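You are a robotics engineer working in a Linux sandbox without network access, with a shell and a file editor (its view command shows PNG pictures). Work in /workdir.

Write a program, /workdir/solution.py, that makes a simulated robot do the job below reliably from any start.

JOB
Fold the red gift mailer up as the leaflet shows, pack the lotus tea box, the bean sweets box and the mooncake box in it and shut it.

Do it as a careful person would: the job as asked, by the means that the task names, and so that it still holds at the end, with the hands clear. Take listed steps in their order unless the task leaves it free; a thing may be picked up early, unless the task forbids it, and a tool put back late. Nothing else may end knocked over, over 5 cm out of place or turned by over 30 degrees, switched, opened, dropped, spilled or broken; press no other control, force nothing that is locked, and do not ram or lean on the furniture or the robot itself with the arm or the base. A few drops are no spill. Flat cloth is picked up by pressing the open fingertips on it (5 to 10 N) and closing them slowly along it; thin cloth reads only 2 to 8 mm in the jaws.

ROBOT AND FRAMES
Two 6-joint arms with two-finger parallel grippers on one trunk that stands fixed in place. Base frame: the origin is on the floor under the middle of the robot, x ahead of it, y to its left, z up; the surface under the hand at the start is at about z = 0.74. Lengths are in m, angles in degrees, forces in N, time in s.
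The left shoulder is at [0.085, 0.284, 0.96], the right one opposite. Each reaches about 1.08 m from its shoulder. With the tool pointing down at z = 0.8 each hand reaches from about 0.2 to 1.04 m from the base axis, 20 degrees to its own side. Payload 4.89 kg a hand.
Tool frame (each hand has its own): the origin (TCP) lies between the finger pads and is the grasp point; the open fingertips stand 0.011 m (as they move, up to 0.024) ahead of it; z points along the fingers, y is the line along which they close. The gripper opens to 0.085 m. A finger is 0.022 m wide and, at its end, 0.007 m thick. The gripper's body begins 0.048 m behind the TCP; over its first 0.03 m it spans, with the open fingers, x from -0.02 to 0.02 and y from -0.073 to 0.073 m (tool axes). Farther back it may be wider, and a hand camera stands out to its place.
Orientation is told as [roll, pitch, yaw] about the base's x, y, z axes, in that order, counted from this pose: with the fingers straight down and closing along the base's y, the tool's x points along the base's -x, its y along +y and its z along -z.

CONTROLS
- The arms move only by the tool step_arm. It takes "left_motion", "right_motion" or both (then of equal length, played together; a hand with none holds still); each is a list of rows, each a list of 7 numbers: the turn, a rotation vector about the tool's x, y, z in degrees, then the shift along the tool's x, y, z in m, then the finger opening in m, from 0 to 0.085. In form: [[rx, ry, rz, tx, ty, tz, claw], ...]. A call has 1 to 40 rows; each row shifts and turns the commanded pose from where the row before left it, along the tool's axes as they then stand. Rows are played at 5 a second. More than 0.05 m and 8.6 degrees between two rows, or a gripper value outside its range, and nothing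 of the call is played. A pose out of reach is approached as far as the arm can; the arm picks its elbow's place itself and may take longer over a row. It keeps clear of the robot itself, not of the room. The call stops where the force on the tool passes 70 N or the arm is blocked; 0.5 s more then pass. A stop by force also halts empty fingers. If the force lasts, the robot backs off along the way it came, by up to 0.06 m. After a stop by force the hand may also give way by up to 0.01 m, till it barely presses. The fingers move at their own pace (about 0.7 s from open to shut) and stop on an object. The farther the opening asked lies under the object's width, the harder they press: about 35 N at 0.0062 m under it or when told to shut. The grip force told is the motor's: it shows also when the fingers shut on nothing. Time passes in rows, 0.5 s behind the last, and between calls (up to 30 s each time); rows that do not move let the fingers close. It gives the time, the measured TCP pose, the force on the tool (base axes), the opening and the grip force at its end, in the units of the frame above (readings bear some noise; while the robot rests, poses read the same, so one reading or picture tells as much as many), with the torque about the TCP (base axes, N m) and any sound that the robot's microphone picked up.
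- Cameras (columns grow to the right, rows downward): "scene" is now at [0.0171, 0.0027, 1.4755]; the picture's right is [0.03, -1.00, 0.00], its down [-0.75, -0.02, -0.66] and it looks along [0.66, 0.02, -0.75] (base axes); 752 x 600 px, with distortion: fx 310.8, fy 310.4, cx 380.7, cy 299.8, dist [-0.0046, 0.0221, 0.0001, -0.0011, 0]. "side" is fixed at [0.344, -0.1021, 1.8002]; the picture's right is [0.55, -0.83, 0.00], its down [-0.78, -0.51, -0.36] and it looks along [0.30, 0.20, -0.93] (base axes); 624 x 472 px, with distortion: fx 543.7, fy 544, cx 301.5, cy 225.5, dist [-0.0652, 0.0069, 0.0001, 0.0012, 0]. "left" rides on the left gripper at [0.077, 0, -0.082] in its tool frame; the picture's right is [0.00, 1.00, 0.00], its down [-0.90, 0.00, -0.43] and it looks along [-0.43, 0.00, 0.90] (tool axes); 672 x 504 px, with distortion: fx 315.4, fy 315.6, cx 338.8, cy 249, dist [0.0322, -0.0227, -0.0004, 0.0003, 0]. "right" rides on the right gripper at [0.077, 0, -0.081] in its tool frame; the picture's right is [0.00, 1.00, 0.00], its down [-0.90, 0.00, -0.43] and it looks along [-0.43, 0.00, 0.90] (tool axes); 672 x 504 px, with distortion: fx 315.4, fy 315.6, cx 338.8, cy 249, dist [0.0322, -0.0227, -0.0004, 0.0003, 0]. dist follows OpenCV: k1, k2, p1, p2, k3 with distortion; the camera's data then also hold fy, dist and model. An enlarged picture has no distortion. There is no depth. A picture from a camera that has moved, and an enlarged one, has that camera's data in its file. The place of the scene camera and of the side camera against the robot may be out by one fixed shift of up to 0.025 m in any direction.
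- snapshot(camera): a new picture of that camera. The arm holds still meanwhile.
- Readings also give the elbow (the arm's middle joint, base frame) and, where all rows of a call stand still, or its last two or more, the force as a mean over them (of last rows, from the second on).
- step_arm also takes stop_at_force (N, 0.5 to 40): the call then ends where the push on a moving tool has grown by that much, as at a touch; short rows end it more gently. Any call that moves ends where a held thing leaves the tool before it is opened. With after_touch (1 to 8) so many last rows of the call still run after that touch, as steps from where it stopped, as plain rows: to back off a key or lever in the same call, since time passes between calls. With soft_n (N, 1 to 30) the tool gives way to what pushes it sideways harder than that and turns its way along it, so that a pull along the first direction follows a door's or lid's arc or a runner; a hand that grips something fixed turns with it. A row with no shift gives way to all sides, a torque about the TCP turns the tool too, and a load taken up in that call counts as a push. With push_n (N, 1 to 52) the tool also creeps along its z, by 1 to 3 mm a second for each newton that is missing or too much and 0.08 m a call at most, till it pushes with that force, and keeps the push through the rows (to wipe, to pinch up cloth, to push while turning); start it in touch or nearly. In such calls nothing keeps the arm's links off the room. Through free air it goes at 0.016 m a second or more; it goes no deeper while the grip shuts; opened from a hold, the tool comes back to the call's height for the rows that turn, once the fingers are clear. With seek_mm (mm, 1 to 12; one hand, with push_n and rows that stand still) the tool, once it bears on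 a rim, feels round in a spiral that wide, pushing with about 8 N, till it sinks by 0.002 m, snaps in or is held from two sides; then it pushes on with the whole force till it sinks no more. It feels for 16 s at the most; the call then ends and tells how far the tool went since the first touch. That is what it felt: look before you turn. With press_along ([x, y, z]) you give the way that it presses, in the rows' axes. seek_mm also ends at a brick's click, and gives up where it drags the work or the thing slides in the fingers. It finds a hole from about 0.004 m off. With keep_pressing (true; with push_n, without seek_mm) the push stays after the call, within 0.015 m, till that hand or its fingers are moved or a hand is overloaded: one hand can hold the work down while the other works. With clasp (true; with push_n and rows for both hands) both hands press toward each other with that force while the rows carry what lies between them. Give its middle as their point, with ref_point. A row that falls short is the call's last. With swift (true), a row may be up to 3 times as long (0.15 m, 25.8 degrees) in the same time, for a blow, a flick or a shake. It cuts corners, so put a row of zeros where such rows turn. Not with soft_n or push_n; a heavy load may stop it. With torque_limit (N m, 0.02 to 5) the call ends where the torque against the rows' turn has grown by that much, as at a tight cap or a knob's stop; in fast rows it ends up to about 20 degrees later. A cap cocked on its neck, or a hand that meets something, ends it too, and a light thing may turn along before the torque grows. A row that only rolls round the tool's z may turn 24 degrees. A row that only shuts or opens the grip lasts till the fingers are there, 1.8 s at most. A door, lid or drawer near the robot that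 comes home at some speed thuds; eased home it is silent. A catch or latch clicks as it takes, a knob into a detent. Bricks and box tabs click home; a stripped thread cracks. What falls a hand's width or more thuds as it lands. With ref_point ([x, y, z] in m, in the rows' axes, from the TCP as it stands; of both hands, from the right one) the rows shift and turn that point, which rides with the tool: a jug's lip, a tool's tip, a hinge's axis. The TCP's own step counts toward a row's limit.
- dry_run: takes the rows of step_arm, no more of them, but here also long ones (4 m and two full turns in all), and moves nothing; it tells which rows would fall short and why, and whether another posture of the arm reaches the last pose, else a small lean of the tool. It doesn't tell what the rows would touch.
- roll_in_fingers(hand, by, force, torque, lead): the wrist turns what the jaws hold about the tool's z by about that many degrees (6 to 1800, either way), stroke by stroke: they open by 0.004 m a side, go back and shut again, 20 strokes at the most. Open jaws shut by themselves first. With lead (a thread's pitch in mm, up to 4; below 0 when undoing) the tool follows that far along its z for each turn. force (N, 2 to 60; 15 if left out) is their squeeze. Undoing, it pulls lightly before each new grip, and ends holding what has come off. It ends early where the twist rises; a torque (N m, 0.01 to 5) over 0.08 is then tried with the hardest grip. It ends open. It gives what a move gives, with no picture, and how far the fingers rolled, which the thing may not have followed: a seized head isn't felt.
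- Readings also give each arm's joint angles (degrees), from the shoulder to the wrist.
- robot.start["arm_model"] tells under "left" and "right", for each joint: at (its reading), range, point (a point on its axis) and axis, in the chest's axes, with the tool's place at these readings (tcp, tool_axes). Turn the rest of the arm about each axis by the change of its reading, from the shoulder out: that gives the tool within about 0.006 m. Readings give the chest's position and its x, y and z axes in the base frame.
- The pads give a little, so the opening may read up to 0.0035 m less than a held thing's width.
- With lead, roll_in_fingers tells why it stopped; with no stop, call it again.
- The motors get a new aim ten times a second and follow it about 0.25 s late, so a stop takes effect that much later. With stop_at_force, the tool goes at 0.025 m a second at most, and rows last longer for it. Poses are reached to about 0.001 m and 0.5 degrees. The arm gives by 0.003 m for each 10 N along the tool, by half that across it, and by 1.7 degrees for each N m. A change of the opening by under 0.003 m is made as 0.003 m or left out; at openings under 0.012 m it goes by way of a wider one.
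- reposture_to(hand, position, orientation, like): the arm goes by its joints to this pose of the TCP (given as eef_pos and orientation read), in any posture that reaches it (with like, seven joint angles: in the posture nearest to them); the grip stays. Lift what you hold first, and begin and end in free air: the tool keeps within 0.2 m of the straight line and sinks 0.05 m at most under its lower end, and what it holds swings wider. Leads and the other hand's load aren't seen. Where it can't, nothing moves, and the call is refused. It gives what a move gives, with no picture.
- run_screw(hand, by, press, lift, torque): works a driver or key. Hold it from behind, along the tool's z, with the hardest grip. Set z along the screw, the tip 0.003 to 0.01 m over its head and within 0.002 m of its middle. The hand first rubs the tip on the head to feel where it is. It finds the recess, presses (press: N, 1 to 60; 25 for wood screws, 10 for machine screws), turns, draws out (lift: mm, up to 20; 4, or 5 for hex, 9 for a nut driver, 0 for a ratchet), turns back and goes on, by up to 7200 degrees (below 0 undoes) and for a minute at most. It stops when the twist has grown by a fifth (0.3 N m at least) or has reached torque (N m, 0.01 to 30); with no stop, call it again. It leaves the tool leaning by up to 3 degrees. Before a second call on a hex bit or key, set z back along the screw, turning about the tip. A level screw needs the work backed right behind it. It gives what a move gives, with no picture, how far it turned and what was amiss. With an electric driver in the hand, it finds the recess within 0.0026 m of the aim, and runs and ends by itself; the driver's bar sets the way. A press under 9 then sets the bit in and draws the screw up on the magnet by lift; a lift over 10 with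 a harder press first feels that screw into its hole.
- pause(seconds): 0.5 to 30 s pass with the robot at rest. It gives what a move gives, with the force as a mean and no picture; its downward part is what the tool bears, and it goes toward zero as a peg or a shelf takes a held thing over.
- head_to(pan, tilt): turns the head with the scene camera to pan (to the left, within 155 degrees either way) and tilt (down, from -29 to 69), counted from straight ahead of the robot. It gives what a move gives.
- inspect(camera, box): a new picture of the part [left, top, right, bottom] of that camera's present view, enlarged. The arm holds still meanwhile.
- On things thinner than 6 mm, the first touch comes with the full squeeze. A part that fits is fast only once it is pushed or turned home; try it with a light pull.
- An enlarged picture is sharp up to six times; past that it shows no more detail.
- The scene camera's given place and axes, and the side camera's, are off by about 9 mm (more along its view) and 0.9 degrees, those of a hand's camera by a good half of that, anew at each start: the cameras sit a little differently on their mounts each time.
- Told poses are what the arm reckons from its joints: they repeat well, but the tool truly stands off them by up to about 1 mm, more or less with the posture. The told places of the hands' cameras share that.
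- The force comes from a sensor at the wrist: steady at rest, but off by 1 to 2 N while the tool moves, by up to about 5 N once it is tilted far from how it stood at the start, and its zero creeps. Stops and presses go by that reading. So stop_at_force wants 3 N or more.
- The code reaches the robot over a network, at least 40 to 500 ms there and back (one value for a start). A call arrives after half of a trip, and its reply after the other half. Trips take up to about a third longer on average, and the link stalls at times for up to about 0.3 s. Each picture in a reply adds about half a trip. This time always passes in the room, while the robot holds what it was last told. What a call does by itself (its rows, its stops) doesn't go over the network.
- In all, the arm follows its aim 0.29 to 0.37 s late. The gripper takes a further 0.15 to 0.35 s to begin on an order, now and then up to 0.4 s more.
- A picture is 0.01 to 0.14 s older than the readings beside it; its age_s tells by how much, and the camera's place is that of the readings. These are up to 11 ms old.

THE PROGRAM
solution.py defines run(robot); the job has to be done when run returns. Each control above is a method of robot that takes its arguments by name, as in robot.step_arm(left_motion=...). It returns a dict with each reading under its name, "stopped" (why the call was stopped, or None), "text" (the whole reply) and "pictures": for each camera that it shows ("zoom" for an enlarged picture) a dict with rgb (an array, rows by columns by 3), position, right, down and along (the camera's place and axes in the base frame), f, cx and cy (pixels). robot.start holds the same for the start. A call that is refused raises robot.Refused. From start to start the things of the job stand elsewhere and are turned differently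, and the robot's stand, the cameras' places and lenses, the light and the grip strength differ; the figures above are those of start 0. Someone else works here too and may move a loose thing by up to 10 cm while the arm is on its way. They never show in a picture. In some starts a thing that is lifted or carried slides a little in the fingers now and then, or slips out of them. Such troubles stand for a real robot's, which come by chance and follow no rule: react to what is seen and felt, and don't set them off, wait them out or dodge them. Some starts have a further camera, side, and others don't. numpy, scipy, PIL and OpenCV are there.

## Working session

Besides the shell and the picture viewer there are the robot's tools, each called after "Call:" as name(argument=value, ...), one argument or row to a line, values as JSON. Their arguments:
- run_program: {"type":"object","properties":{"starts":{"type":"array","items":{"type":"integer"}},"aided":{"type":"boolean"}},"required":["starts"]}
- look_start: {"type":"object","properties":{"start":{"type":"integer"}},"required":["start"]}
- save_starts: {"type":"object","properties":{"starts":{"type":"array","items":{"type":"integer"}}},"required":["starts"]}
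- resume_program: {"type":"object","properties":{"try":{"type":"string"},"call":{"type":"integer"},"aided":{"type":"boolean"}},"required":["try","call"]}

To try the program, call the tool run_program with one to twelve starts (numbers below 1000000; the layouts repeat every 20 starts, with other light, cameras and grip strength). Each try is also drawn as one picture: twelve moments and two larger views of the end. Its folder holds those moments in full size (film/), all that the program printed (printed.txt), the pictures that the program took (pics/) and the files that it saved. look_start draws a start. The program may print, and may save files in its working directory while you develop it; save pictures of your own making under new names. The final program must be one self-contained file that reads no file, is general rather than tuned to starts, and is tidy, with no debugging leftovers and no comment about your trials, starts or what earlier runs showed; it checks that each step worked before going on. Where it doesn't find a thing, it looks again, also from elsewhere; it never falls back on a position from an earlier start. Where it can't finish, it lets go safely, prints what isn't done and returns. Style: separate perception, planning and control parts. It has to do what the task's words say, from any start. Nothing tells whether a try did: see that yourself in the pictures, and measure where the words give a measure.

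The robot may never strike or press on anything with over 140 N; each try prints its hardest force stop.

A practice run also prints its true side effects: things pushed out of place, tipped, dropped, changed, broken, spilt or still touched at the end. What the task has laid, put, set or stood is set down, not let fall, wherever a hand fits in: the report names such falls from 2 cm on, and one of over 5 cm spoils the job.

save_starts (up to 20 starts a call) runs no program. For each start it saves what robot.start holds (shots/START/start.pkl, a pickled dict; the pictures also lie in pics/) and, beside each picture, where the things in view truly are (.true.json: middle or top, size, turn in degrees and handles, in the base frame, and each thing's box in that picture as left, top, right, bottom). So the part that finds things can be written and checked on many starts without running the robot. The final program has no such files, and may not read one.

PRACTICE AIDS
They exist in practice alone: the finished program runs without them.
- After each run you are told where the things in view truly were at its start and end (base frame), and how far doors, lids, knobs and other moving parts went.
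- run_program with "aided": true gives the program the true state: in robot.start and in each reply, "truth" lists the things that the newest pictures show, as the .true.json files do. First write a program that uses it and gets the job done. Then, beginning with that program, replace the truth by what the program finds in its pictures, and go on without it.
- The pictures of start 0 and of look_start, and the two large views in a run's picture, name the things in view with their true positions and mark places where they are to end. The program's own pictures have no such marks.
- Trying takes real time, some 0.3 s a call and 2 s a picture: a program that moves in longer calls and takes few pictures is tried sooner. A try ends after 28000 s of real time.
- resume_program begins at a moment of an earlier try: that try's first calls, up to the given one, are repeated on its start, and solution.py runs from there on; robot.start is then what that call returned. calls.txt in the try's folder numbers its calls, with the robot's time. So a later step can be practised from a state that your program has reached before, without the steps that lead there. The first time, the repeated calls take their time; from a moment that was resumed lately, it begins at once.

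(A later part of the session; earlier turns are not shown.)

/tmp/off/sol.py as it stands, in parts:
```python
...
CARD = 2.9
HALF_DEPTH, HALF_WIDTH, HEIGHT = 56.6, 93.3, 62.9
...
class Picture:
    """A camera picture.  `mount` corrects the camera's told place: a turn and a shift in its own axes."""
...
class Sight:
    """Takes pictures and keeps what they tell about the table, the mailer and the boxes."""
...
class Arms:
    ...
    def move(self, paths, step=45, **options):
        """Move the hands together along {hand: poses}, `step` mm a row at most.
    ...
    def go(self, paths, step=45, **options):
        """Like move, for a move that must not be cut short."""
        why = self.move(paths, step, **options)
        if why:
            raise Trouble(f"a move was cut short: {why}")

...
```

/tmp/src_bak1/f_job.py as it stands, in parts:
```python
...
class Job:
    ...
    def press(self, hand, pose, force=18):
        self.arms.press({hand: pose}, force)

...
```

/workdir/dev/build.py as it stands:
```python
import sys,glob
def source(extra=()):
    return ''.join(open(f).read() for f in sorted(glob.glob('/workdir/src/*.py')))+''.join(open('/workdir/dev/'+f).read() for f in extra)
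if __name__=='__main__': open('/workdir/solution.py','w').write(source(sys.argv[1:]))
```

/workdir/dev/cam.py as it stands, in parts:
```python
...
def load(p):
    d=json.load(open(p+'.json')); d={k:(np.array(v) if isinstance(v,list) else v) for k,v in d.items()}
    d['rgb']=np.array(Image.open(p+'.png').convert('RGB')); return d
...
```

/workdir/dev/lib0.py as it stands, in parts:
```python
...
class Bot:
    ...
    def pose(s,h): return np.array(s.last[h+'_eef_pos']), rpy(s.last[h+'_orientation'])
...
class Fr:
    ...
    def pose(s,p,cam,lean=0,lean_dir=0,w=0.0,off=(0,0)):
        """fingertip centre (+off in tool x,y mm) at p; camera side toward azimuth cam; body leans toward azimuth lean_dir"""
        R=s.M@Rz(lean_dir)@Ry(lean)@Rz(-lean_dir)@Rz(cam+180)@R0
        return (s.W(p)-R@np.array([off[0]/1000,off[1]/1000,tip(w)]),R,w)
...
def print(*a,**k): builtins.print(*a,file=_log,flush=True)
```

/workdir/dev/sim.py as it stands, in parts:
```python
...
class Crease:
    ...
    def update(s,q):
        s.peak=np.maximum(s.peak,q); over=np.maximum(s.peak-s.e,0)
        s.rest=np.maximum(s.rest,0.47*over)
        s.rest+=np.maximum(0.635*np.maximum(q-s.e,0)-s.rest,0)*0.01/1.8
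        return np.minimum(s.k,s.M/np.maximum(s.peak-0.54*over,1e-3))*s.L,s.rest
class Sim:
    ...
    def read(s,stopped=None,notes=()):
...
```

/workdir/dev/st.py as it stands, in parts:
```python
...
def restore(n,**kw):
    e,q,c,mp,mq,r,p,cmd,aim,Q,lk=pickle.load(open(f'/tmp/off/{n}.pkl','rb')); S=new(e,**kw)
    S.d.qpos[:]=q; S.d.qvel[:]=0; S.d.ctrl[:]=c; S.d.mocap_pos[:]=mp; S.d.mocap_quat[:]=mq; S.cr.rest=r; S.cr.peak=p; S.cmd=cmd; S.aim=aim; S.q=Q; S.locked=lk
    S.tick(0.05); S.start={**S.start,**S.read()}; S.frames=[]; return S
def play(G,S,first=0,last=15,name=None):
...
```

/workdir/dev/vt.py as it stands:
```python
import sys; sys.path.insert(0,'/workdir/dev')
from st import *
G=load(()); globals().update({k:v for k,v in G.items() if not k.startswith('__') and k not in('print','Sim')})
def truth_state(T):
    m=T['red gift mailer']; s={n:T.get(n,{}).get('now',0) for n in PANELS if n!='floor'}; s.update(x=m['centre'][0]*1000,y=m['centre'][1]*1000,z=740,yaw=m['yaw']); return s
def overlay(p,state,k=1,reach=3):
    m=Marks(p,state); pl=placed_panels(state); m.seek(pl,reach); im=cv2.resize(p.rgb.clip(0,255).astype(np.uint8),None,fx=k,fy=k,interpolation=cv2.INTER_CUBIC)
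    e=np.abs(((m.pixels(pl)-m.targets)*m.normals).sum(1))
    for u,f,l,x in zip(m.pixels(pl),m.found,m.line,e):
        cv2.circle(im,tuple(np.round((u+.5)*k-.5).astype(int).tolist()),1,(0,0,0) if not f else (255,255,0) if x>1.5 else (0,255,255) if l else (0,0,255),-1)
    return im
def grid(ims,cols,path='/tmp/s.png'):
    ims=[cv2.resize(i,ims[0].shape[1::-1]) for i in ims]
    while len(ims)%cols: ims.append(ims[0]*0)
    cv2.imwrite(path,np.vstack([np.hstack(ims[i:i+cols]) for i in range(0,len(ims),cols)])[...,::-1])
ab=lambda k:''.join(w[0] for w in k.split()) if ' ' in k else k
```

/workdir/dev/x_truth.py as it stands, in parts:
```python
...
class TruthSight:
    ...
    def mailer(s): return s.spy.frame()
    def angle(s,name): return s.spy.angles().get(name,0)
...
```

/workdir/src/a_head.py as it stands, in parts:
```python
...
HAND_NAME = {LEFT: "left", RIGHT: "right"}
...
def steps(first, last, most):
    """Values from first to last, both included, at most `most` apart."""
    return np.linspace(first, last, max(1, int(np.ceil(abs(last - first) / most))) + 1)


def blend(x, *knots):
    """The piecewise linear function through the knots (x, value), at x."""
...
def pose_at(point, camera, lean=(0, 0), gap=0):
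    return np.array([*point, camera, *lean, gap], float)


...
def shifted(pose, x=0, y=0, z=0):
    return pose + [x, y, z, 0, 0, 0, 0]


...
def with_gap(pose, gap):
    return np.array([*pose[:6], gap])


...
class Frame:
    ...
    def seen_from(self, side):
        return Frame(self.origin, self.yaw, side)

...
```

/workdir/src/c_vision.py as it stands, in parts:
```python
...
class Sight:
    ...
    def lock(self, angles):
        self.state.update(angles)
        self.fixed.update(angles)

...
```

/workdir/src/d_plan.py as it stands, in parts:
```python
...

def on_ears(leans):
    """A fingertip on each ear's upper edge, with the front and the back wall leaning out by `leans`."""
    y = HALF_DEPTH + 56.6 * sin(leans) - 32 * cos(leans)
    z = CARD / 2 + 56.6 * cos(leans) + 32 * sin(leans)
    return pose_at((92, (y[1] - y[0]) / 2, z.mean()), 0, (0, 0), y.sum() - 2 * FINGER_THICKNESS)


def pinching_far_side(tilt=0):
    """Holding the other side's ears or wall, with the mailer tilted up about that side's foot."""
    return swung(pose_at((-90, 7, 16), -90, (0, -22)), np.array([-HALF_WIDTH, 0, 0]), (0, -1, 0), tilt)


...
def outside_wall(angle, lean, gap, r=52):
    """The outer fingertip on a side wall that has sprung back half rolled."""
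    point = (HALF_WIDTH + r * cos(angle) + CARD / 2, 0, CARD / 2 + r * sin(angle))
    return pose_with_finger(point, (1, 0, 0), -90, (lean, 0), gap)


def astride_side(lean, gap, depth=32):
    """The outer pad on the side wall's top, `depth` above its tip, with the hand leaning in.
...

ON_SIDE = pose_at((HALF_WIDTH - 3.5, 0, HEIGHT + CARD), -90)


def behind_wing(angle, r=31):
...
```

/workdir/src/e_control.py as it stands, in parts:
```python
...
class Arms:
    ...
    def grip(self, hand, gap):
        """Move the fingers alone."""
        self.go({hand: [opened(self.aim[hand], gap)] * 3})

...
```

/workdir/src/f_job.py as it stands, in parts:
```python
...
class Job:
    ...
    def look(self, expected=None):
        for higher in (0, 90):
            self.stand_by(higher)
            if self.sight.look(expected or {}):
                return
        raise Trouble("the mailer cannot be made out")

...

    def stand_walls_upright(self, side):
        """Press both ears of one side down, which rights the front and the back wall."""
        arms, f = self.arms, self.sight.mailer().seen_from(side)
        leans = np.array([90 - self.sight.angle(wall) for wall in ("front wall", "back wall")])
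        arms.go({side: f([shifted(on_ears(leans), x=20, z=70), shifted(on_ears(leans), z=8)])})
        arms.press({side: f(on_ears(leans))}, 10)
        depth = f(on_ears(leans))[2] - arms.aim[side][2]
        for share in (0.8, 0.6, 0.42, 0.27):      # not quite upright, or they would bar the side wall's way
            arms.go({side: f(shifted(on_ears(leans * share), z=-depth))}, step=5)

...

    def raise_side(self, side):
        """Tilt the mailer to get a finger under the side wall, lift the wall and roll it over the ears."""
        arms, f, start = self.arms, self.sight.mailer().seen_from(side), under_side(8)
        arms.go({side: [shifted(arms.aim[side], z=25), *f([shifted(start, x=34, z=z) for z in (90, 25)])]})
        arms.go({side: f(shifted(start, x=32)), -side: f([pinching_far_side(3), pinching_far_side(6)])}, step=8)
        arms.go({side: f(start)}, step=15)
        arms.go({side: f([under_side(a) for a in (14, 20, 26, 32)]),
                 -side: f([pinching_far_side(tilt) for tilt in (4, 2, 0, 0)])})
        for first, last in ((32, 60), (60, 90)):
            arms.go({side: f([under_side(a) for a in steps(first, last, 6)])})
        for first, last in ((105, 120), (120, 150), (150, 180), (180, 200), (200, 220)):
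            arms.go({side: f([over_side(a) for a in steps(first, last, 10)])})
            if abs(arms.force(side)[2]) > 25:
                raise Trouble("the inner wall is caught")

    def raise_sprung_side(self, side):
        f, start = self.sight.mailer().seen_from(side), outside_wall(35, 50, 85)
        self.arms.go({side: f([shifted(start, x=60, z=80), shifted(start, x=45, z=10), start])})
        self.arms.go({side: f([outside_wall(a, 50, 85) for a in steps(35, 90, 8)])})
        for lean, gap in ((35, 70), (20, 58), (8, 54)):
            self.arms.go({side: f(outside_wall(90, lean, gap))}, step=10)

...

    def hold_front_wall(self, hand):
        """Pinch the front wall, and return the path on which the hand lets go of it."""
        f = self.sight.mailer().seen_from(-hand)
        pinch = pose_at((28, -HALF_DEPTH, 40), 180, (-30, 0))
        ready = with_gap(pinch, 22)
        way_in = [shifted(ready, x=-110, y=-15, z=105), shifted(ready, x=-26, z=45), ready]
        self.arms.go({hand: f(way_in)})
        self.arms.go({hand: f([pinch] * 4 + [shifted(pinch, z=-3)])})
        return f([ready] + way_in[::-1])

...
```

```bash
cd /workdir; cat dev/mkres.py dev/x_res.py dev/x6.py; diff /tmp/src_bak4/f_job.py src/f_job.py | grep -n "share\|depth\|grip(-side" ; sed -n 182,187p runs/026_start41/calls.txt | cut -c1-150; grep ": False\|: True" runs/025_start20/log.txt | cut -c1-110 | tail -6
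```

```text
"""mkres.py <run dir> <call> <step> [skip-until method] -> dev/x_res.py, presets the job for resume_program"""
import sys,glob,pickle,re,numpy as np
d,call,step=sys.argv[1],int(sys.argv[2]),int(sys.argv[3]); skip=sys.argv[4] if len(sys.argv)>4 else None
fs=sorted(glob.glob(f'/workdir/runs/{d}/look_*.pkl')); f=next((f for f in fs if int(f[-7:-4])>call),fs[-1]); D=pickle.load(open(f,'rb'))
m=re.search(r'edge ([\d.]+) ([-\d.]+)',open(f'/workdir/runs/{d}/log.txt').read())
open('/workdir/dev/x_res.py','w').write(f'''
def preset(J):
    V=J.sight; V.state={ {k:round(float(v),2) for k,v in D['state'].items()} }; V.fixed={D['fixed'] or 'set()'}
    V.mounts.update({{k:np.array(v) for k,v in { {k:v.round(3).tolist() for k,v in D['mounts'].items()} }.items()}}); V.table=Frame(({m[1]},0,740),{m[2]}); print('  calib edge {m[1]} {m[2]}')
    J.overview=[0]; J.to_do=J.to_do[{step}:]; skip={skip!r}
    if skip:
        A=J.arms; f=getattr(J,skip); A.go=A.press=A.wait=lambda *a,**k:None
        def g(*a):
            del A.go,A.press,A.wait; setattr(J,skip,f); return f(*a)
        setattr(J,skip,g)
''')
print(f,D['fixed'])

def preset(J):
    V=J.sight; V.state={'x': 609.71, 'y': 1.12, 'z': 738.74, 'yaw': -90.49, 'front wall': 75.92, 'back wall': 73.55, 'lid': 0.0, 'tuck flap': 0.0, 'left front ear': 86.27, 'left back ear': 83.73, 'left lid wing': 0.0, 'left outer wall': 0.0, 'left wall top': 0.0, 'left inner wall': 0.0, 'right front ear': 85.87, 'right back ear': 80.25, 'right lid wing': 0.0, 'right outer wall': 0.0, 'right wall top': 0.0, 'right inner wall': 0.0}; V.fixed=set()
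    V.mounts.update({k:np.array(v) for k,v in {'left': [0.229, 0.001, -0.259, -1.5, 3.959, 5.468], 'right': [0.12, 0.57, 0.18, 6.704, -3.745, -5.142], 'scene': [0.0, 0.0, 0.0, 0.0, 0.0, 0.0]}.items()}); V.table=Frame((532.0,0,740),-90.2); print('  calib edge 532.0 -90.2')
    J.overview=[0]; J.to_do=J.to_do[6:]; skip='latch_side'
    if skip:
        A=J.arms; f=getattr(J,skip); A.go=A.press=A.wait=lambda *a,**k:None
        def g(*a):
            del A.go,A.press,A.wait; setattr(J,skip,f); return f(*a)
        setattr(J,skip,g)
def tune(J):
    global LID_DWELL,LID_PEAK
    real=J.latch_side; n=[0]
    def latch(side):
        n[0]+=1
        if n[0]!=2: return real(side)
        f=J.sight.mailer().seen_from(side)
        for l,g in ((7,52),(15,44),(15,35),(10,25)): J.arms.go({side:f(astride_side(l,g))},step=8)
        free=pose_at((HALF_WIDTH,0,30),-90,gap=64); J.arms.go({side:f([free,shifted(free,z=65)])},step=25)
    J.latch_side=latch
    preset(J)
    w,f=J.to_do[-1]; m=[0]
    def g():
        global LID_DWELL,LID_PEAK
        m[0]+=1
        if m[0]>2: return True
        if m[0]==2: LID_DWELL,LID_PEAK=12,97
        r=f()
        if r: J.arms.wait(15); print('after 15 s',J.robot.angles()['lid'],J.robot.angles()['tuck flap'])
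        return r
    J.to_do[-1]=w,g
123:<         for share in (0.8, 0.6, 0.4, 0.25, 0.1):
125:>         for share in (0.8, 0.6, 0.42, 0.27):      # not quite upright, or they would bar the side wall's way
133:<                 for gap, depth in ((15, 32), (15, 46), (6, 46), (14, 48)):
135:>                 arms.grip(-side, 13)         # lets the ears settle under the wall
136:>                 for gap, depth in ((14, 32), (14, 46), (5, 46), (13, 47), (13, 54), (5, 54), (14, 55)):
182 398.0 s step_arm
183 398.4 s snapshot
184 399.0 s snapshot
185 402.9 s step_arm
186 405.8 s step_arm
187 408.3 s step_arm
#117 t220 right ears: True F17 @581,1,-90 rfe85 fw74 rbe80 
#131 t257 left ears: True F15 @581,1,-90 lfe86 lbe81 
#179 t347 right wall ove: False F33 @581,0,-90 fw80 row48 rwt44 riw62 bw87 
#222 t420 right wall ove: False F33 @582,-1,-91 row51 rwt37 riw71 bw81 
#265 t494 right wall ove: False F32 @584,-1,-91 bw79 
#308 t567 right wall ove: False F32 @585,-2,-91  
```

```bash
cd /workdir; awk '/^-- roll the right/{c++} c==1' runs/025_start20/full.txt | sed 's/L -9[0-9],[0-9]*,1[0-9.]* //; s/@[-0-9,]* //' | cut -c1-120 | sed -n '3,9p;17,38p'; echo;  awk '/^-- roll the left/{c++} /^-- pack/{c=9} c==1' runs/025_start44/full.txt | sed 's/| R 9[0-9],[0-9]*,1[0-9.]* //; s/@[-0-9,]* //' | cut -c1-120 | sed -n '11,42p'
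```

```text
#133 t263 R 93,-0,63.5 F0,0,6 w73 
#134 t264 R 92,0,62.9 F0,-0,8 w73 
#135 t266 R 93,0,60.8 F1,-0,7 w64 fw83 bw79
#136 t268 R 93,0,59.6 F0,-1,6 w57 fw86 bw82
#137 t274 R 93,1,58.3 F-0,-1,6 w50 fw89 bw85
#138 t279 R 93,1,57.3 F0,-1,8 w44 fw91 lid-2
#139 t281 R 93,1,56.6 F0,-0,7 w39 lid-4 bw88
#147 t301 F-0,0,2 w3 | R 125,0,107.9 F1,-0,-0 w60 tilt1 row82 rbe89
#148 t302 F-2,1,2 w3 | R 103,0,86.9 F2,-1,1 w60 rfe90 row90 rwt18 riw13
#149 t304 F-1,1,0 w3 | R 90,3,77.7 F2,-1,2 w60 rwt46
#150 t306 L -89,8,15.6 F-1,1,1 w3 | R 80,3,64.6 F1,-1,3 w61 rwt67 riw19
#151 t307 L -89,8,15.7 F-1,1,1 w3 | R 80,4,53.1 F-0,-1,4 w61 rwt69 riw38
#152 t308 F-1,0,1 w3 | R 85,3,42.3 F-0,0,2 w60 riw58
#153 t310 F-0,-1,2 w3 | R 73,3,32.0 F1,0,2 w53 rwt73 riw60
#154 t312 F-1,-0,2 w3 | R 82,1,30.3 F-0,0,2 w44 rwt76 riw72
#155 t314 L -89,9,16.1 F-2,0,2 w3 | R 87,1,31.4 F1,0,1 w35 row88 riw79
#156 t316 F-1,0,1 w3 | R 88,1,32.9 F1,-1,0 w26 riw86
#157 t317 F0,1,2 w3 | R 88,1,34.4 F-0,-0,0 w17 row90 riw94
#158 t319 F-1,0,2 w3 | R 90,1,34.3 F0,-0,0 w10 rwt69 riw109
#159 t320 F-1,-0,2 w3 | R 88,1,34.5 F-0,-0,0 w16 rwt67 riw101
#160 t322 F0,-0,3 w3 | R 88,1,21.1 F-0,-0,2 w15 rwt72
#161 t323 F-0,0,2 w3 | R 90,1,20.3 F1,0,0 w9 rwt70 riw110
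#162 t325 F-0,0,1 w3 | R 88,0,18.1 F-0,-0,0 w14 
#163 t327 F0,1,1 w3 | R 93,-0,95.8 F0,-0,0 w64 rfe88 row51 rwt44 riw62 rbe84
#164 t329 F1,0,1 w3 | R 90,1,70.5 F-0,-0,1 row49 rwt46 riw68
#165 t331 F1,1,0 w3 | R 89,0,65.2 F-1,-3,11 rwt48 riw72
#166 t332 F0,-0,2 w3 | R 88,0,65.1 F-1,-4,14 
#167 t333 F1,0,1 w3 | R 90,0,95.3 F-0,0,0 rwt44 riw62
#168 t334 F2,1,1 w3 | R 90,0,70.6 F-0,-0,1 rwt46 riw68

#207 t406 L -90,1,78.4 F-1,-2,1 w60 F0,-1,1 w9 lwt46
#208 t408 L -80,1,64.2 F-1,-2,2 w60 F-0,-1,1 w9 lwt75
#209 t409 L -79,1,52.9 F1,-1,2 w60 F-1,-1,1 w9 lwt93 liw11
#210 t410 L -85,-0,42.5 F3,-0,2 w61 F-2,-1,1 w9 lwt98 liw24
#211 t412 L -74,1,32.8 F-2,0,3 w53 F-0,-1,2 w9 liw33
#212 t414 L -81,1,30.4 F2,0,2 w44 F-2,-1,0 w9 liw46
#213 t414 L -86,1,31.1 F2,-0,1 w34 F-1,-1,-0 w9 liw55 stopped in row 1 (left hand): the held thing left the tool; the co
#214 t416 L -86,2,31.0 F1,1,3 w34 F-0,-1,-1 w9 
#215 t417 L -87,0,32.6 F1,-0,0 w26 F-1,-0,-0 w9 liw61
#216 t419 L -87,2,34.3 F1,-1,1 w19 F-1,-1,-1 w9 lwt85 liw80
#217 t421 L -89,1,33.9 F3,-1,0 w14 F-3,-1,-1 w9 lwt76 liw95
#218 t423 L -76,0,30.7 F-0,-0,1 w53 F-0,-1,-1 w9 liw63
#219 t425 L -83,0,27.8 F-0,-0,0 w50 F-0,-1,-2 w9 lwt81 liw68
#220 t426 L -88,0,29.3 F-0,0,1 w40 F-0,-0,-1 w9 lwt83 liw74
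#221 t428 L -90,-0,32.7 F-0,-0,-0 w26 F-0,-1,-2 w9 lwt85 liw80
#222 t429 L -89,-1,33.6 F1,-0,1 w17 F-1,-2,-1 w9 lwt75 liw96
#223 t431 L -89,0,34.3 F2,-1,-1 w12 F-2,-1,-1 w9 lwt70 liw106
#224 t432 L -88,0,34.3 F-2,-1,0 w15 F1,-1,-1 w9 
#225 t434 L -88,0,20.9 F-1,-0,3 w16 F1,-1,-1 w9 lwt75 liw97
#226 t435 L -90,0,21.2 F-0,-1,2 w11 F0,-1,-1 w9 lwt70 liw108
#227 t436 L -88,-0,17.8 F-0,-1,-1 w14 F0,-0,-0 w9 
#228 t439 L -94,-1,95.4 F-0,-1,-0 w64 F-0,-1,-0 w9 
#229 t441 L -90,-0,70.1 F1,-1,0 F-0,-1,-1 w9 
#230 t442 L -90,-1,66.8 F-1,-4,14 F0,-0,-1 w9 
#231 t443 L -90,0,95.1 F0,-1,-1 F-0,-0,-1 w9 
#232 t444 L -90,-0,70.4 F1,-1,-0 F-0,-0,-1 w9 
#233 t446 L -89,-1,66.8 F-2,-7,22 F0,0,-1 w9 
#234 t447 L -90,0,95.1 F0,-1,0 F-0,-0,-1 w9 
#235 t448 L -90,-0,70.1 F-0,-2,-0 F-0,0,-1 w9 
#236 t449 L -89,-1,66.6 F-1,-8,29 F-1,2,-1 w9 
#237 t450 L -90,-0,95.0 F1,-1,-1 F-1,-1,-2 w9 
#238 t453 L -118,-32,136.1 F-0,-1,-0 | R 91,-33,125.6 F-0,-0,-2 w30 
```

```bash
cd /workdir; cat > /tmp/r3.py <<'E'
import sys; sys.path.insert(0,'/workdir/dev')
from vt import *
import re
for d in sorted(glob.glob('/workdir/runs/02[56]_*')):
    A={}; n=None; out=[]
    for l in open(d+'/full.txt'):
        if l.startswith('-- roll the right') and n is None: n=last; before=(A['fw'],A['bw'])
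        if not l.startswith('#'): continue
        last=int(l.split()[0][1:]); A.update({a:int(b) for a,b in re.findall(r' ([a-z]+)(-?\d+)(?= |$)',l.split('@')[-1])})
        if n and ' L ' in l and not out: out=[A['fw'],A['bw']]
    D=pickle.load(open(f'{d}/look_{n:03d}.pkl','rb')); V=Sight(None); V.state=D['state']; V.fixed=D['fixed']; V.mounts=D['mounts']
    V.hand_pictures=lambda:[Picture(c,p,D['mounts'][c]) for c,p in D['pics'].items()]
    V.look(D['expected']); T=D['truth']
    print(d[-11:],'true',T['front wall']['now'],T['back wall']['now'],'seen',round(V.state['front wall'],1),round(V.state['back wall'],1),'after',out)
E
python3 /tmp/r3.py
```

```text
025_start20 true 74.6 73.1 seen 71.4 73.5 after [91, 88]
025_start21 true 74.3 72.9 seen 74.5 72.8 after [87, 87]
025_start26 true 75.7 73.2 seen 75.8 73.2 after [90, 89]
025_start28 true 75.5 72.7 seen 75.4 72.5 after [91, 89]
025_start29 true 74.9 73.0 seen 75.1 73.1 after [90, 87]
025_start30 true 74.9 73.1 seen 75.2 73.2 after [88, 88]
025_start33 true 75.2 72.5 seen 74.2 73.1 after [92, 86]
025_start34 true 76.0 72.8 seen 76.1 72.7 after [91, 86]
025_start36 true 75.8 73.1 seen 75.8 73.1 after [89, 88]
025_start37 true 74.7 73.0 seen 75.3 73.7 after [88, 87]
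025_start44 true 75.9 72.9 seen 76.3 72.9 after [90, 88]
025_start72 true 75.3 72.8 seen 75.6 72.8 after [90, 88]
026_start20 true 75.8 72.6 seen 75.9 73.0 after [88, 87]
026_start39 true 74.4 73.1 seen 74.7 73.5 after [87, 85]
026_start40 true 75.4 73.5 seen 74.9 74.1 after [91, 88]
026_start41 true 75.7 73.5 seen 75.7 73.3 after [89, 83]
026_start42 true 75.9 72.4 seen 75.9 72.8 after [88, 87]
026_start43 true 76.3 73.0 seen 76.5 73.3 after [88, 86]
026_start44 true 75.5 72.9 seen 75.7 72.8 after [86, 85]
026_start45 true 75.4 73.4 seen 74.9 73.9 after [88, 86]
026_start46 true 75.2 72.5 seen 75.3 72.7 after [89, 88]
026_start47 true 75.5 73.2 seen 74.8 73.6 after [90, 87]
026_start49 true 74.4 73.0 seen 75.0 73.2 after [88, 86]
026_start51 true 74.6 73.6 seen 74.4 73.8 after [91, 88]
```

```bash
cd /workdir; python3 - <<'E'
p='src/f_job.py'; s=open(p).read()
a=s.index('    def stand_walls_upright(self, side):'); b=s.index('    def raise_side(self, side):')
s=s[:a]+'''    def stand_walls_upright(self, hand, leans):
        """Press down the ears on the hand's side, which rights the front and the back wall.

        Returns the path on which the hand lets go.
        """
        arms, f = self.arms, self.sight.mailer().seen_from(hand)
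        arms.go({hand: f([shifted(on_ears(leans), x=20, z=70), shifted(on_ears(leans), z=8)])})
        arms.press({hand: f(on_ears(leans))}, 10)
        depth = f(on_ears(leans))[2] - arms.aim[hand][2]
        for share in (0.28, 0.55, 0.8, 1):
            arms.go({hand: f(shifted(on_ears(blend(share, (0, leans), (1, NEARLY_UPRIGHT))), z=-depth))}, step=5)
        return f([shifted(on_ears(NEARLY_UPRIGHT), z=25), shifted(on_ears(NEARLY_UPRIGHT), x=25, y=-15, z=70)])

    def hold_far_side(self, side):
        """Pinch the other side's ears or wall, and return the path on which the hand lets go."""
        f, pinch = self.sight.mailer().seen_from(side), pinching_far_side()
        ready = with_gap(pinch, 30)
        way_in = [shifted(ready, y=-40, z=110), shifted(ready, y=-24, z=60), ready]
        self.arms.go({-side: f(way_in)})
        self.arms.go({-side: f(pinch)})
        return f(way_in[::-1])

    def roll_side(self, side):
        arms, sight, f = self.arms, self.sight, self.sight.mailer().seen_from(side)
        outer, top, inner, *ears = (f"{HAND_NAME[side]} {part}" for part in
                                    ("outer wall", "wall top", "inner wall", "front ear", "back ear"))
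        first_side = f"{HAND_NAME[-side]} inner wall" not in sight.fixed
        if inner in sight.fixed:
            away = self.stand_walls_upright(-side, SAGGED) if first_side else self.hold_far_side(side)
            self.raise_side_again(side, sprung=sight.angle(outer) < 80)
        else:
            if first_side:
                self.stand_walls_upright(side, 90 - np.array([sight.angle("front wall"), sight.angle("back wall")]))
            away = self.hold_far_side(side)
            self.raise_side(side)
        sight.lock({top: 88, inner: 92, **dict.fromkeys(ears, 90)})
        clicked = self.latch_side(side, ease_hold=not first_side)
        arms.go({side: f(shifted(ON_SIDE, x=30, y=-30, z=70)), -side: away})
        self.look({outer: 90, "front wall": 87, "back wall": 86})
        if sight.angle(outer) < 80 or (not clicked and self.failures < 3):
            return False
        sight.lock({outer: 90})
        return True

'''+s[b:]
a=s.index('    def raise_sprung_side(self, side):'); b=s.index('    def hold_front_wall(self, hand):')
s=s[:a]+'''    def raise_side_again(self, side, sprung):
        """Get the jaws round a rolled wall that has not latched, whether it has sprung back or still stands."""
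        f, start = self.sight.mailer().seen_from(side), outside_wall(35, 50, 85)
        if not sprung:
            return self.arms.go({side: f([shifted(ROUND_SIDE, z=80), ROUND_SIDE])}, step=25)
        self.arms.go({side: f([shifted(start, x=60, z=80), shifted(start, x=45, z=10), start])})
        self.arms.go({side: f([outside_wall(a, 50, 85) for a in steps(35, 90, 8)])})
        for lean, gap in ((35, 70), (20, 58), (8, 54)):
            self.arms.go({side: f(outside_wall(90, lean, gap))}, step=10)

    def latch_side(self, side, ease_hold):
        """Close the jaws on the double wall and press it down; tells whether its tabs clicked into the floor."""
        arms, f, clicks = self.arms, self.sight.mailer().seen_from(side), self.arms.clicks
        for lean in (15, 20, 24, 20):
            for share, gap in ((0.5, 52), (1, 29 + lean), (1, 20 + lean), (0.65, 25), (0.25, 17), (0, 8)):
                arms.go({side: f(astride_side(share * lean, gap))}, step=8)
            closed = arms.pose(side)[6] < 12.5
            if closed:
                if ease_hold:
                    arms.grip(-side, 13)     # lets the front wall settle out of the way
                for gap, depth in ((14, 32), (14, 46), (5, 46), (13, 47), (13, 54), (5, 54), (14, 55)):
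                    arms.go({side: f([astride_side(0, gap, depth)] * 2)}, step=8)
                break
        arms.go({side: f([ROUND_SIDE, shifted(ROUND_SIDE, z=65)])}, step=25)
        for force in (15, 24, 33) if closed else ():
            arms.go({side: f([shifted(ON_SIDE, z=z) for z in (29, 4)])})
            if arms.force(side)[2] > 5:      # the wall has sprung back
                break
            arms.press({side: f(ON_SIDE)}, force)
            arms.go({side: f(shifted(ON_SIDE, z=29))})
            if arms.clicks >= clicks + 2:
                break
        return arms.clicks > clicks

'''+s[b:]
s=s.replace('''            if arms.force(side)[2] > 5:      # the wall has sprung back
                break
''','')
open(p,'w').write(s)
p='src/d_plan.py'; s=open(p).read()
s=s.replace('''ON_SIDE = pose_at((HALF_WIDTH - 3.5, 0, HEIGHT + CARD), -90)
''','''ON_SIDE = pose_at((HALF_WIDTH - 3.5, 0, HEIGHT + CARD), -90)
ROUND_SIDE = pose_at((HALF_WIDTH, 0, 30), -90, gap=64)
''')
s=s.replace('''def on_ears(leans):''','''# Leans of the front and the back wall.  Leaning in, they would bar a side wall's way;
# leaning out far, they would lift it with their ears.
NEARLY_UPRIGHT, SAGGED = np.array([5.2, 3.0]), np.array([9.0, 9.0])


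def on_ears(leans):''')
open(p,'w').write(s)
E
cat > dev/x7.py <<'E'
def tune(J):
    global NEARLY_UPRIGHT
    J.to_do=J.to_do[:8]
    real=J.stand_walls_upright; n=[0]; keep=NEARLY_UPRIGHT.copy(); mode=SID%3
    def stand(hand,leans):
        global NEARLY_UPRIGHT
        n[0]+=1
        if n[0]==1 and mode: NEARLY_UPRIGHT=np.array([(12.,12.),(-1.5,3.)][mode-1])
        r=real(hand,leans); NEARLY_UPRIGHT=keep; return r
    J.stand_walls_upright=stand
E
cat > /tmp/a10.py <<'E'
import sys; sys.path.insert(0,'/workdir/dev')
from st import *
G=load(('x_dev.py','x7.py'),full=len(sys.argv)>2); G['SID']=int(sys.argv[1]); S=restore('L15_6')
dj=G['devjob']
def d2(S):
    J=dj(S); todo=J.to_do; G['tune'](J); J.to_do=todo
    real=J.latch_side; n=[0]
    def latch(side,ease_hold):
        n[0]+=1
        if n[0]>1 or G['SID']<3: return real(side,ease_hold)
        f=J.sight.mailer().seen_from(side); J.arms.go({side:f([G['ROUND_SIDE'],G['shifted'](G['ROUND_SIDE'],z=65)])},step=25); return False
    J.latch_side=latch; return J
G['devjob']=d2; play(G,S,6,8)
E
for m in 0 1 2 3; do echo "== $m"; python3 /tmp/a10.py $m 2>&1 | cut -c1-330 | tail -6; done
```

```text
== 0
#49 t73 right wall ove: True F43 @589,1,-91 fw85 bw85 rfe90 rbe90 row90 rwt90 riw90  NEAR rdrv/lid:6 rdrv/rlw:6 rcpl/lid:5 rcpl/rlw:5 TOUCH rcpl/rlw:0.5 rdrv/lid:1 rdrv/rlw:1 rcpl/lid:2 rcpl/rlw:0 rcpl/rlw:1.0 rcpl/lid:1 rcpl/rlw:0.2 rcpl/rlw:0.3 rdrv/rlw:2 rcpl/rlw:1 sound: click
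#92 t133 left wall over: True F42 @590,1,-91 lfe90 lbe90 low90 lwt90 liw90  sound: click
== 1
#49 t73 right wall ove: False F49 @590,0,-91 row51 rwt33 riw68  
#89 t128 right wall ove: False F46 @589,-0,-91   NEAR lcpl/lid:5 lcpl/llw:5 ldrv/lid:6 ldrv/llw:6 lcpl/lid:4 lcpl/llw:4 ldrv/lid:4 ldrv/llw:4 lcpl/llw:3 lcpl/lid:3 ldrv/lid:3 ldrv/llw:3 lcpl/lid:2 lcpl/llw:1 lcpl/llw:2 ldrv/lid:2 lcpl/lid:1 ldrv/llw:2 ldrv/lid:1 ldrv/llw:1 lcpl/llw:0 TOUCH lcpl/llw:0.5 lcpl/llw:0.9 lcpl/llw:0.8 
#130 t185 right wall ove: False F49 @588,-2,-91 riw70  NEAR lcpl/lid:6 ldrv/lid:6 ldrv/llw:6 lcpl/lid:5 lcpl/llw:5 ldrv/lid:5 ldrv/llw:5 lcpl/lid:4 lcpl/llw:3 ldrv/llw:4 lcpl/lid:3 ldrv/lid:3 ldrv/llw:3 lcpl/lid:2 lcpl/llw:2 ldrv/lid:4 lcpl/lid:1 lcpl/llw:1 ldrv/lid:2 ldrv/llw:2 TOUCH lcpl/llw:0.7 ldrv/llw:1 lcpl/llw:0 lcpl/llw:
#171 t241 right wall ove: False F46 @587,-5,-90   NEAR lcpl/lid:5 lcpl/llw:5 ldrv/lid:6 ldrv/llw:6 lcpl/lid:4 lcpl/llw:4 ldrv/lid:4 ldrv/llw:4 lcpl/lid:3 lcpl/llw:3 ldrv/lid:3 ldrv/llw:3 lcpl/llw:2 lcpl/lid:2 ldrv/lid:2 ldrv/llw:2 lcpl/lid:1 lcpl/llw:1 lcpl/llw:0 TOUCH lcpl/llw:0.6 ldrv/llw:1 lcpl/llw:1.0 lcpl/llw:0.8 lcpl/llw:1
== 2
#49 t73 right wall ove: True F43 @590,1,-91 fw85 bw85 rfe90 rbe90 row90 rwt90 riw90  TOUCH rcpl/rlw:0.1 NEAR rdrv/lid:1 rdrv/rlw:1 rcpl/lid:1 rcpl/rlw:0 rcpl/rlw:1.3 rcpl/lid:2 rcpl/rlw:1.0 rcpl/rlw:0.9 rcpl/rlw:0.7 rcpl/rlw:1.2 rdrv/lid:2 rdrv/rlw:3 sound: click
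#92 t133 left wall over: True F42 @590,1,-91 lfe90 lbe90 low90 lwt90 liw90  sound: click
== 3
#24 t43 right wall ove: False F14 @590,1,-91 row49 rwt43 riw20  NEAR rdrv/lid:6 rdrv/rlw:6 rcpl/lid:5 rcpl/rlw:5 TOUCH rcpl/rlw:0.5 rdrv/lid:1 rdrv/rlw:1 rcpl/lid:2 rcpl/rlw:0 rcpl/rlw:1.0 rcpl/lid:1 rcpl/rlw:0.2 rcpl/rlw:0.3 rdrv/rlw:2 rcpl/rlw:1
#63 t98 right wall ove: True F45 @590,2,-92 fw85 bw85 rfe90 rbe90 row90 rwt90 riw90  NEAR lcpl/lid:5 lcpl/llw:5 ldrv/lid:5 ldrv/llw:5 lcpl/lid:4 lcpl/llw:4 ldrv/lid:4 ldrv/llw:4 lcpl/lid:3 lcpl/llw:3 ldrv/llw:3 lcpl/lid:2 lcpl/llw:2 ldrv/lid:3 lcpl/lid:1 lcpl/llw:1 sound: click TOUCH lcpl/lid:0.1 lcpl/llw:0.4 ldrv/lid:1 ldrv/llw
#107 t159 left wall over: True F42 @582,3,-96 lfe90 lbe90 low90 lwt90 liw90  sound: click
```

```bash
cd /workdir; python3 /tmp/a10.py 1 full 2>&1 | sed 's/ NEAR.*//; s/ TOUCH.*//' | cut -c1-130 | awk '/^-- roll/{c++} c==1&&/fw|bw/ || c==2' | head -42
```

```text
#4 t7 R 93,1,63.5 F0,-2,9 w62 @590,1,-91 bw76 rfe82
#6 t9 R 93,0,63.3 F1,-1,10 w61 @590,1,-91 bw78
#25 t42 L -90,6,15.3 F2,-0,-2 w3 | R 88,-1,32.7 F-1,0,1 w18 @590,1,-91 bw80 riw114
#28 t45 L -90,6,15.0 F1,0,-2 w3 | R 88,-1,20.1 F-1,-0,2 w15 @590,1,-91 fw81 riw115
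#29 t46 L -90,6,15.2 F-0,-0,-2 w3 | R 90,-1,19.4 F0,-0,1 w9 @591,2,-90 bw82 rwt60 riw120
#40 t61 L -90,6,14.9 F1,0,-3 w3 | R 88,-1,67.9 F-5,-1,42 @591,1,-91 fw83 rfe89 rbe90 row52 rwt32 riw87
#45 t66 L -90,6,14.7 F1,-0,-3 w3 | R 89,-0,66.7 F-3,-0,36 @590,1,-91 tilt1 bw84 rfe94 rbe94 rwt34 riw85
#47 t70 L -91,-33,126.0 F0,0,0 w30 | R 120,-30,135.9 F-0,0,0 @590,0,-91 fw80 bw75 lfe83 lbe81
-- roll the right wall over its ears
#50 t77 L -92,-1,70.8 F0,0,0 w54 @590,0,-91 
#51 t78 L -92,-0,62.3 F-1,-0,11 w54 @590,0,-91 
#52 t79 L -93,-0,61.7 F-1,-0,13 w51 @590,0,-91 lbe79
#53 t80 L -92,-1,61.2 F-1,0,13 w48 @590,0,-91 fw82 bw78
#54 t81 L -92,-1,60.6 F-1,1,12 w45 @590,0,-91 fw84
#55 t82 L -92,-0,60.1 F-1,-0,13 w43 @589,0,-91 bw80
#56 t85 L -93,-0,60.1 F-1,-0,13 w43 | R 109,1,63.2 F0,-0,0 w85 @589,0,-91 lfe81
#57 t87 L -93,-0,60.1 F-1,0,13 w43 | R 67,0,86.0 F2,0,0 w85 @589,0,-91 rfe90 rbe89 row90
#58 t88 L -90,-0,60.1 F-1,0,13 w43 | R 69,1,73.0 F2,-0,0 w70 @589,3,-91 row86 lfe85 lbe81
#59 t90 L -90,-0,60.1 F-1,0,14 w43 | R 70,1,62.9 F2,0,-0 w58 @589,3,-91 
#60 t91 L -90,-0,60.1 F-1,0,13 w43 | R 71,1,56.7 F2,0,-0 w54 @589,3,-91 riw72
#61 t92 L -90,-0,60.1 F-1,-0,14 w43 | R 76,0,31.2 F1,0,1 w52 @589,3,-91 rwt47 riw92
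#62 t93 L -90,-0,60.1 F-1,-0,14 w43 | R 84,1,29.7 F-1,-0,1 w44 @589,3,-91 row88 rwt52 riw100
#63 t94 L -90,-0,60.1 F-1,-0,13 w43 | R 88,0,30.2 F-1,0,1 w35 @589,3,-91 rwt55 riw105
#64 t95 L -90,-0,60.1 F-1,-0,13 w43 | R 89,0,31.3 F-3,0,-1 w25 @589,3,-91 riw112
#65 t96 L -92,-0,59.9 F-1,-0,13 w43 | R 88,1,32.9 F-3,0,-1 w17 @589,0,-91 tilt1 rwt57 riw114 lfe81 lbe78
#66 t97 L -93,-0,59.8 F-1,-0,13 w43 | R 89,1,32.8 F1,-0,-2 w10 @589,-0,-91 tilt2 bw82 row90 rwt60 riw118 low2
#67 t98 L -95,-0,59.7 F-2,1,12 w43 | R 87,0,33.3 F1,0,-0 w15 @589,-2,-91 tilt2 rwt58 riw113 lfe78 lbe75
#68 t100 L -94,-0,59.6 F-1,-0,12 w43 | R 87,0,20.3 F3,-0,2 w15 @589,-2,-91 fw86 lfe75 lbe72 low0
#69 t101 L -92,-0,59.7 F-1,0,13 w43 | R 90,1,20.3 F-1,-0,0 w9 @589,1,-91 rwt60 riw120 lfe79 lbe75
#70 t102 L -92,-0,59.7 F-1,-0,12 w43 | R 88,1,18.5 F-1,-0,-0 w13 @589,0,-91 riw115
#71 t103 L -92,-0,59.7 F-1,0,12 w43 | R 88,1,12.1 F1,-0,1 w13 @589,0,-91 
#72 t104 L -92,-0,59.8 F-1,-0,10 w43 | R 90,1,11.9 F-2,-0,-2 w9 @589,1,-91 riw120
#73 t105 L -92,-0,59.8 F-1,0,12 w43 | R 88,1,10.7 F-2,0,-0 w14 @589,1,-91 riw115
#74 t108 L -92,0,59.7 F-1,-0,12 w43 | R 93,1,94.6 F0,0,0 w64 @589,0,-91 rfe83 rbe83 row51 rwt33 riw69 lfe77
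#75 t110 L -92,-0,59.6 F-1,0,12 w43 | R 90,1,70.0 F-0,0,0 @589,0,-91 row49 rwt38 riw79 lbe73
#76 t111 L -92,0,59.7 F-1,-0,13 w43 | R 88,1,67.2 F-3,-0,26 @589,0,-91 bw85 lid1 rbe88 row51 rwt34 riw85
#77 t112 L -92,0,59.5 F-1,-0,12 w43 | R 89,1,67.0 F-1,-0,12 @589,0,-91 lid-1 rwt37 riw83 lfe75
#78 t113 L -92,0,59.6 F-1,0,12 w43 | R 90,1,94.9 F-0,0,0 @589,0,-91 rbe83 rwt33 riw70
#79 t114 L -92,0,59.6 F-1,-0,12 w43 | R 89,1,69.7 F-0,-0,0 @589,0,-91 lid1 row49 rwt38 riw80
#80 t116 L -92,0,59.7 F0,0,13 w44 | R 89,1,66.4 F-2,-0,36 @589,0,-91 lid-2 rfe87 rbe88 row51 rwt33 riw87
#81 t117 L -92,0,59.7 F-0,0,11 w44 | R 89,1,66.5 F-1,-1,23 @589,0,-91 fw88 rfe89 rbe91 rwt35 riw85 lbe75
#82 t118 L -93,0,59.6 F-1,0,12 w44 | R 89,1,95.1 F-0,0,0 @589,0,-91 rfe85 rbe84 rwt33 riw70
```

```bash
cd /workdir; python3 - <<'E'
p='src/f_job.py'; s=open(p).read()
s=s.replace('''            away = self.stand_walls_upright(-side, SAGGED) if first_side else self.hold_far_side(side)
''','''            leans = np.full(2, 7 + 2.5 * self.failures)      # a sprung wall hides them; each go pushes farther
            away = self.stand_walls_upright(-side, leans) if first_side else self.hold_far_side(side)
''')
open(p,'w').write(s)
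p='src/d_plan.py'; s=open(p).read()
s=s.replace("NEARLY_UPRIGHT, SAGGED = np.array([5.2, 3.0]), np.array([9.0, 9.0])","NEARLY_UPRIGHT = np.array([5.2, 3.0])")
open(p,'w').write(s)
E
for m in 1 3; do echo "== $m"; python3 /tmp/a10.py $m 2>&1 | sed 's/ NEAR.*//; s/ TOUCH.*//' | cut -c1-130 | tail -6; done; python3 dev/build.py x_dev.py x7.py; awk 'length>120' src/*.py; grep -c . solution.py
```

```text
== 1
#49 t73 right wall ove: False F49 @590,0,-91 row51 rwt33 riw68  
#89 t128 right wall ove: False F43 @589,-0,-91  
#130 t184 right wall ove: False F48 @588,-2,-90 riw70 
#170 t239 right wall ove: False F45 @586,-2,-90  
== 3
#24 t43 right wall ove: False F14 @590,1,-91 row49 rwt43 riw20 
#63 t98 right wall ove: True F45 @590,2,-92 fw85 bw85 rfe90 rbe90 row90 rwt90 riw90 
#105 t158 left wall over: True F43 @587,2,-93 lfe90 lbe90 low90 lwt90 liw90  sound: click
1430
```

```bash
cd /workdir; python3 /tmp/a10.py 1 full 2>&1 | sed 's/ NEAR.*//; s/ TOUCH.*//' | cut -c1-130 | awk '/^-- roll/{c++} c>=3&&/fw|bw|rwt6|rwt7|^--/' | head -32
```

```text
-- roll the right wall over its ears
#93 t135 L -92,-0,62.5 F-0,0,9 w55 @589,-0,-91 bw77
#94 t136 L -92,-0,61.7 F-1,1,10 w51 @589,-0,-90 fw83 bw80
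#95 t137 L -92,-0,60.8 F-0,0,10 w47 @588,-0,-90 fw86
#96 t138 L -92,-0,60.1 F-1,1,9 w43 @588,-0,-90 bw83 rfe84
#117 t167 L -93,0,59.9 F-0,-1,8 w43 | R 88,1,66.7 F-3,-1,24 @588,-1,-90 bw86 lid0 rfe87 rbe90 rwt34 riw86
#120 t170 L -93,0,59.9 F-0,-0,8 w44 | R 89,1,69.9 F-0,0,0 @588,-1,-90 fw84 rwt38 riw80
#121 t172 L -93,0,60.0 F-0,-0,6 w44 | R 87,1,66.5 F-4,1,35 @588,-1,-90 fw86 lid-2 rfe90 rbe88 row52 rwt32 riw88
#124 t175 L -93,1,59.8 F-0,-1,7 w44 | R 88,1,69.8 F0,0,0 @588,-2,-90 fw84 row50 rwt38 riw80
#125 t176 L -93,0,60.0 F-0,-1,4 w44 | R 87,1,66.2 F-5,1,47 @588,-2,-90 fw87 rfe94 rbe94 row53 rwt30 riw90 lfe78 lbe78
#128 t180 L -119,-14,130.7 F0,-0,-0 w44 | R 118,-29,136.0 F-0,-0,0 @588,-2,-90 fw80 bw75 lid3 rfe82 lfe83 lbe81
-- roll the right wall over its ears
#133 t190 L -92,-0,63.2 F-1,1,11 w59 @588,-2,-90 fw82 bw78
#134 t191 L -92,-0,62.2 F-0,1,13 w53 @588,-2,-90 fw85 bw80
#135 t192 L -92,-0,61.0 F-0,1,11 w48 @586,-2,-90 fw88 bw83 rfe85
#136 t193 L -93,0,60.0 F-0,1,12 w43 @586,-2,-90 fw90 bw85 lid1 rfe87
#139 t199 L -90,0,60.0 F-0,-0,13 w43 | R 69,1,74.1 F2,-0,-0 w70 @586,1,-90 fw88 lid3 row86 lfe87 lbe83
#146 t207 L -90,-0,60.1 F-1,0,12 w43 | R 90,1,33.0 F-3,-0,-1 w17 @587,1,-90 tilt1 bw83 row90 rwt58 riw117
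#147 t208 L -94,-0,59.9 F-1,1,12 w43 | R 89,1,33.9 F-0,-0,-1 w10 @587,-3,-90 tilt2 rwt61 lfe82 lbe78 low2
#150 t212 L -92,0,59.9 F-1,0,12 w43 | R 90,1,20.4 F-2,-0,0 w9 @586,-1,-90 rwt60 riw120 lfe82 lbe78
#157 t222 L -93,0,59.9 F-1,1,14 w43 | R 89,1,67.3 F-3,0,24 @586,-2,-90 fw86 bw85 lid1 rbe87 rwt34 riw85
#162 t227 L -93,0,59.8 F-0,-0,11 w44 | R 89,2,66.4 F-1,-0,23 @586,-2,-90 fw88 bw87 rbe90 rwt35 riw85
#168 t234 L -118,-14,130.4 F-0,-0,0 w44 | R 119,-28,135.4 F0,-0,0 @586,-2,-90 fw80 bw75 lid3 rfe82 lfe83 lbe81
```

```bash
cd /workdir; python3 - <<'E'
p='src/f_job.py'; s=open(p).read()
s=s.replace('''            leans = np.full(2, 7 + 2.5 * self.failures)      # a sprung wall hides them; each go pushes farther
''','''            leans = np.array([7, 8]) + np.array([1.8, 3.2]) * self.failures      # each go rights the walls more
''')
open(p,'w').write(s)
E
for m in 1 3; do echo "== $m"; python3 /tmp/a10.py $m 2>&1 | sed 's/ NEAR.*//; s/ TOUCH.*//' | cut -c1-130 | tail -6; done; python3 dev/build.py x_dev.py x7.py; awk 'length>120' src/*.py
```

```text
== 1
#49 t73 right wall ove: False F49 @590,0,-91 row51 rwt33 riw68  
#89 t128 right wall ove: False F44 @589,-0,-91  
#130 t184 right wall ove: False F49 @588,-2,-90 riw70 
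#170 t239 right wall ove: False F46 @586,-3,-90  
== 3
#24 t43 right wall ove: False F14 @590,1,-91 row49 rwt43 riw20 
#63 t98 right wall ove: True F45 @590,2,-92 fw85 bw85 rfe90 rbe90 row90 rwt90 riw90 
#107 t159 left wall over: True F43 @583,3,-96 lfe90 lbe90 low90 lwt90 liw90  sound: click
```

```bash
cd /workdir; python3 - <<'E'
p='src/f_job.py'; s=open(p).read()
s=s.replace('''                for gap, depth in ((14, 32), (14, 46), (5, 46), (13, 47), (13, 54), (5, 54), (14, 55)):
                    arms.go({side: f([astride_side(0, gap, depth)] * 2)}, step=8)
                break
''','''                self.work_tabs_in(side)
                break
''')
s=s.replace('''    def hold_front_wall(self, hand):''','''    def work_tabs_in(self, side):
        """Squeeze the double wall low down, which brings its tabs over their slots."""
        arms, f = self.arms, self.sight.mailer().seen_from(side)

        def squeeze(*stages):
            for gap, depth in stages:
                arms.go({side: f([astride_side(0, gap, depth)] * 2)}, step=8)

        squeeze((14, 32), (14, 46), (5, 46), (13, 47), (13, 54), (5, 54), (14, 55))
        if self.failures:                    # draw the inner wall down by the pads' friction
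            squeeze((14, 40), (8, 40))
            arms.move({side: f(astride_side(0, 8, 57))}, step=3, stop_at_force=40)
            squeeze((14, 48))

    def hold_front_wall(self, hand):''')
open(p,'w').write(s)
E
for m in 1 3; do echo "== $m"; python3 /tmp/a10.py $m 2>&1 | sed 's/ NEAR.*//; s/ TOUCH.*//' | cut -c1-130 | tail -6; done;  python3 /tmp/a10.py 1 full 2>&1 | sed 's/ NEAR.*//; s/ TOUCH.*//; s/L -9[^|]*| //' | cut -c1-130 | awk '/^-- roll/{c++} c==2' | sed -n '22,34p'
```

```text
== 1
#82 t119 right wall ove: X F13 @589,-16,-91 tilt5 fw83 bw82 rfe87 rbe87 row76 rwt9 riw104 lfe66 lbe67 low5 
Could not roll the right wall over its ears: a hand does not bear on the mailer
#120 t174 right wall ove: X F14 @536,-47,-85 fw79 bw74 rfe90 rbe90 row43 rwt53 riw125 lfe83 lbe81 low3 
Could not roll the right wall over its ears: a hand does not bear on the mailer
#158 t230 right wall ove: X F17 @534,-44,-85 fw92 bw84 lid2 rbe92 rwt51 lfe70 lbe76 low1 
Could not roll the right wall over its ears: a hand does not bear on the mailer
== 3
#24 t43 right wall ove: False F14 @590,1,-91 row49 rwt43 riw20 
#68 t104 right wall ove: True F45 @590,3,-92 fw85 bw85 rfe90 rbe90 row90 rwt90 riw90 
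#111 t165 left wall over: True F44 @585,2,-95 lfe90 lbe90 low90 lwt90 liw90  sound: click
#70 t102 R 88,1,18.5 F-2,-0,-0 w13 @589,1,-91 rwt60 riw115
#71 t103 R 88,1,12.0 F0,-0,0 w13 @589,1,-91 
#72 t104 R 90,1,12.0 F-2,-0,-2 w9 @589,1,-91 riw120
#73 t105 R 88,1,10.7 F-2,0,-0 w14 @589,1,-91 riw115
#74 t107 R 87,1,25.0 F-2,-0,-1 w14 @589,1,-91 tilt5 lfe86 lbe82 low5
#75 t108 R 88,1,25.1 F5,-0,-1 w11 @589,-2,-91 tilt5 rwt54 riw126 lfe78 lbe75
#76 t110 R 90,1,8.3 F2,-0,-1 w9 @589,0,-91 tilt1 rwt58 riw122 lfe74 lbe71 low1
#77 t111 R 87,1,17.3 F-1,-0,-1 w14 @589,0,-91 tilt4 riw117 lfe78 lbe75 low4
#78 t114 L -111,0,56.9 F-1,0,2 w44 | R 75,1,94.9 F-0,0,-1 w64 @589,-18,-91 tilt17 fw81 bw81 rfe82 rbe82 row58 rwt34 riw80 lbe77 lo
#79 t116 L -110,0,57.6 F-1,-0,4 w43 | R 73,1,75.1 F2,0,0 w61 @589,-17,-91 tilt10 rfe85 rbe85 row70 rwt9 riw101 lfe72 lbe72 low10
#80 t117 L -109,0,57.7 F-1,0,5 w43 | R 73,1,65.0 F3,-0,0 w61 @589,-17,-91 tilt7 row74 lfe68 lbe69 low7
#81 t118 L -109,0,57.8 F-1,0,5 w43 | R 74,1,60.8 F2,0,0 w61 @589,-16,-91 tilt6 fw83 rfe87 riw103
#82 t119 L -109,-0,57.8 F-1,-0,6 w43 | R 74,1,57.8 F2,0,0 w61 @589,-16,-91 tilt5 rbe87 row76 lfe66 lbe67 low5
```

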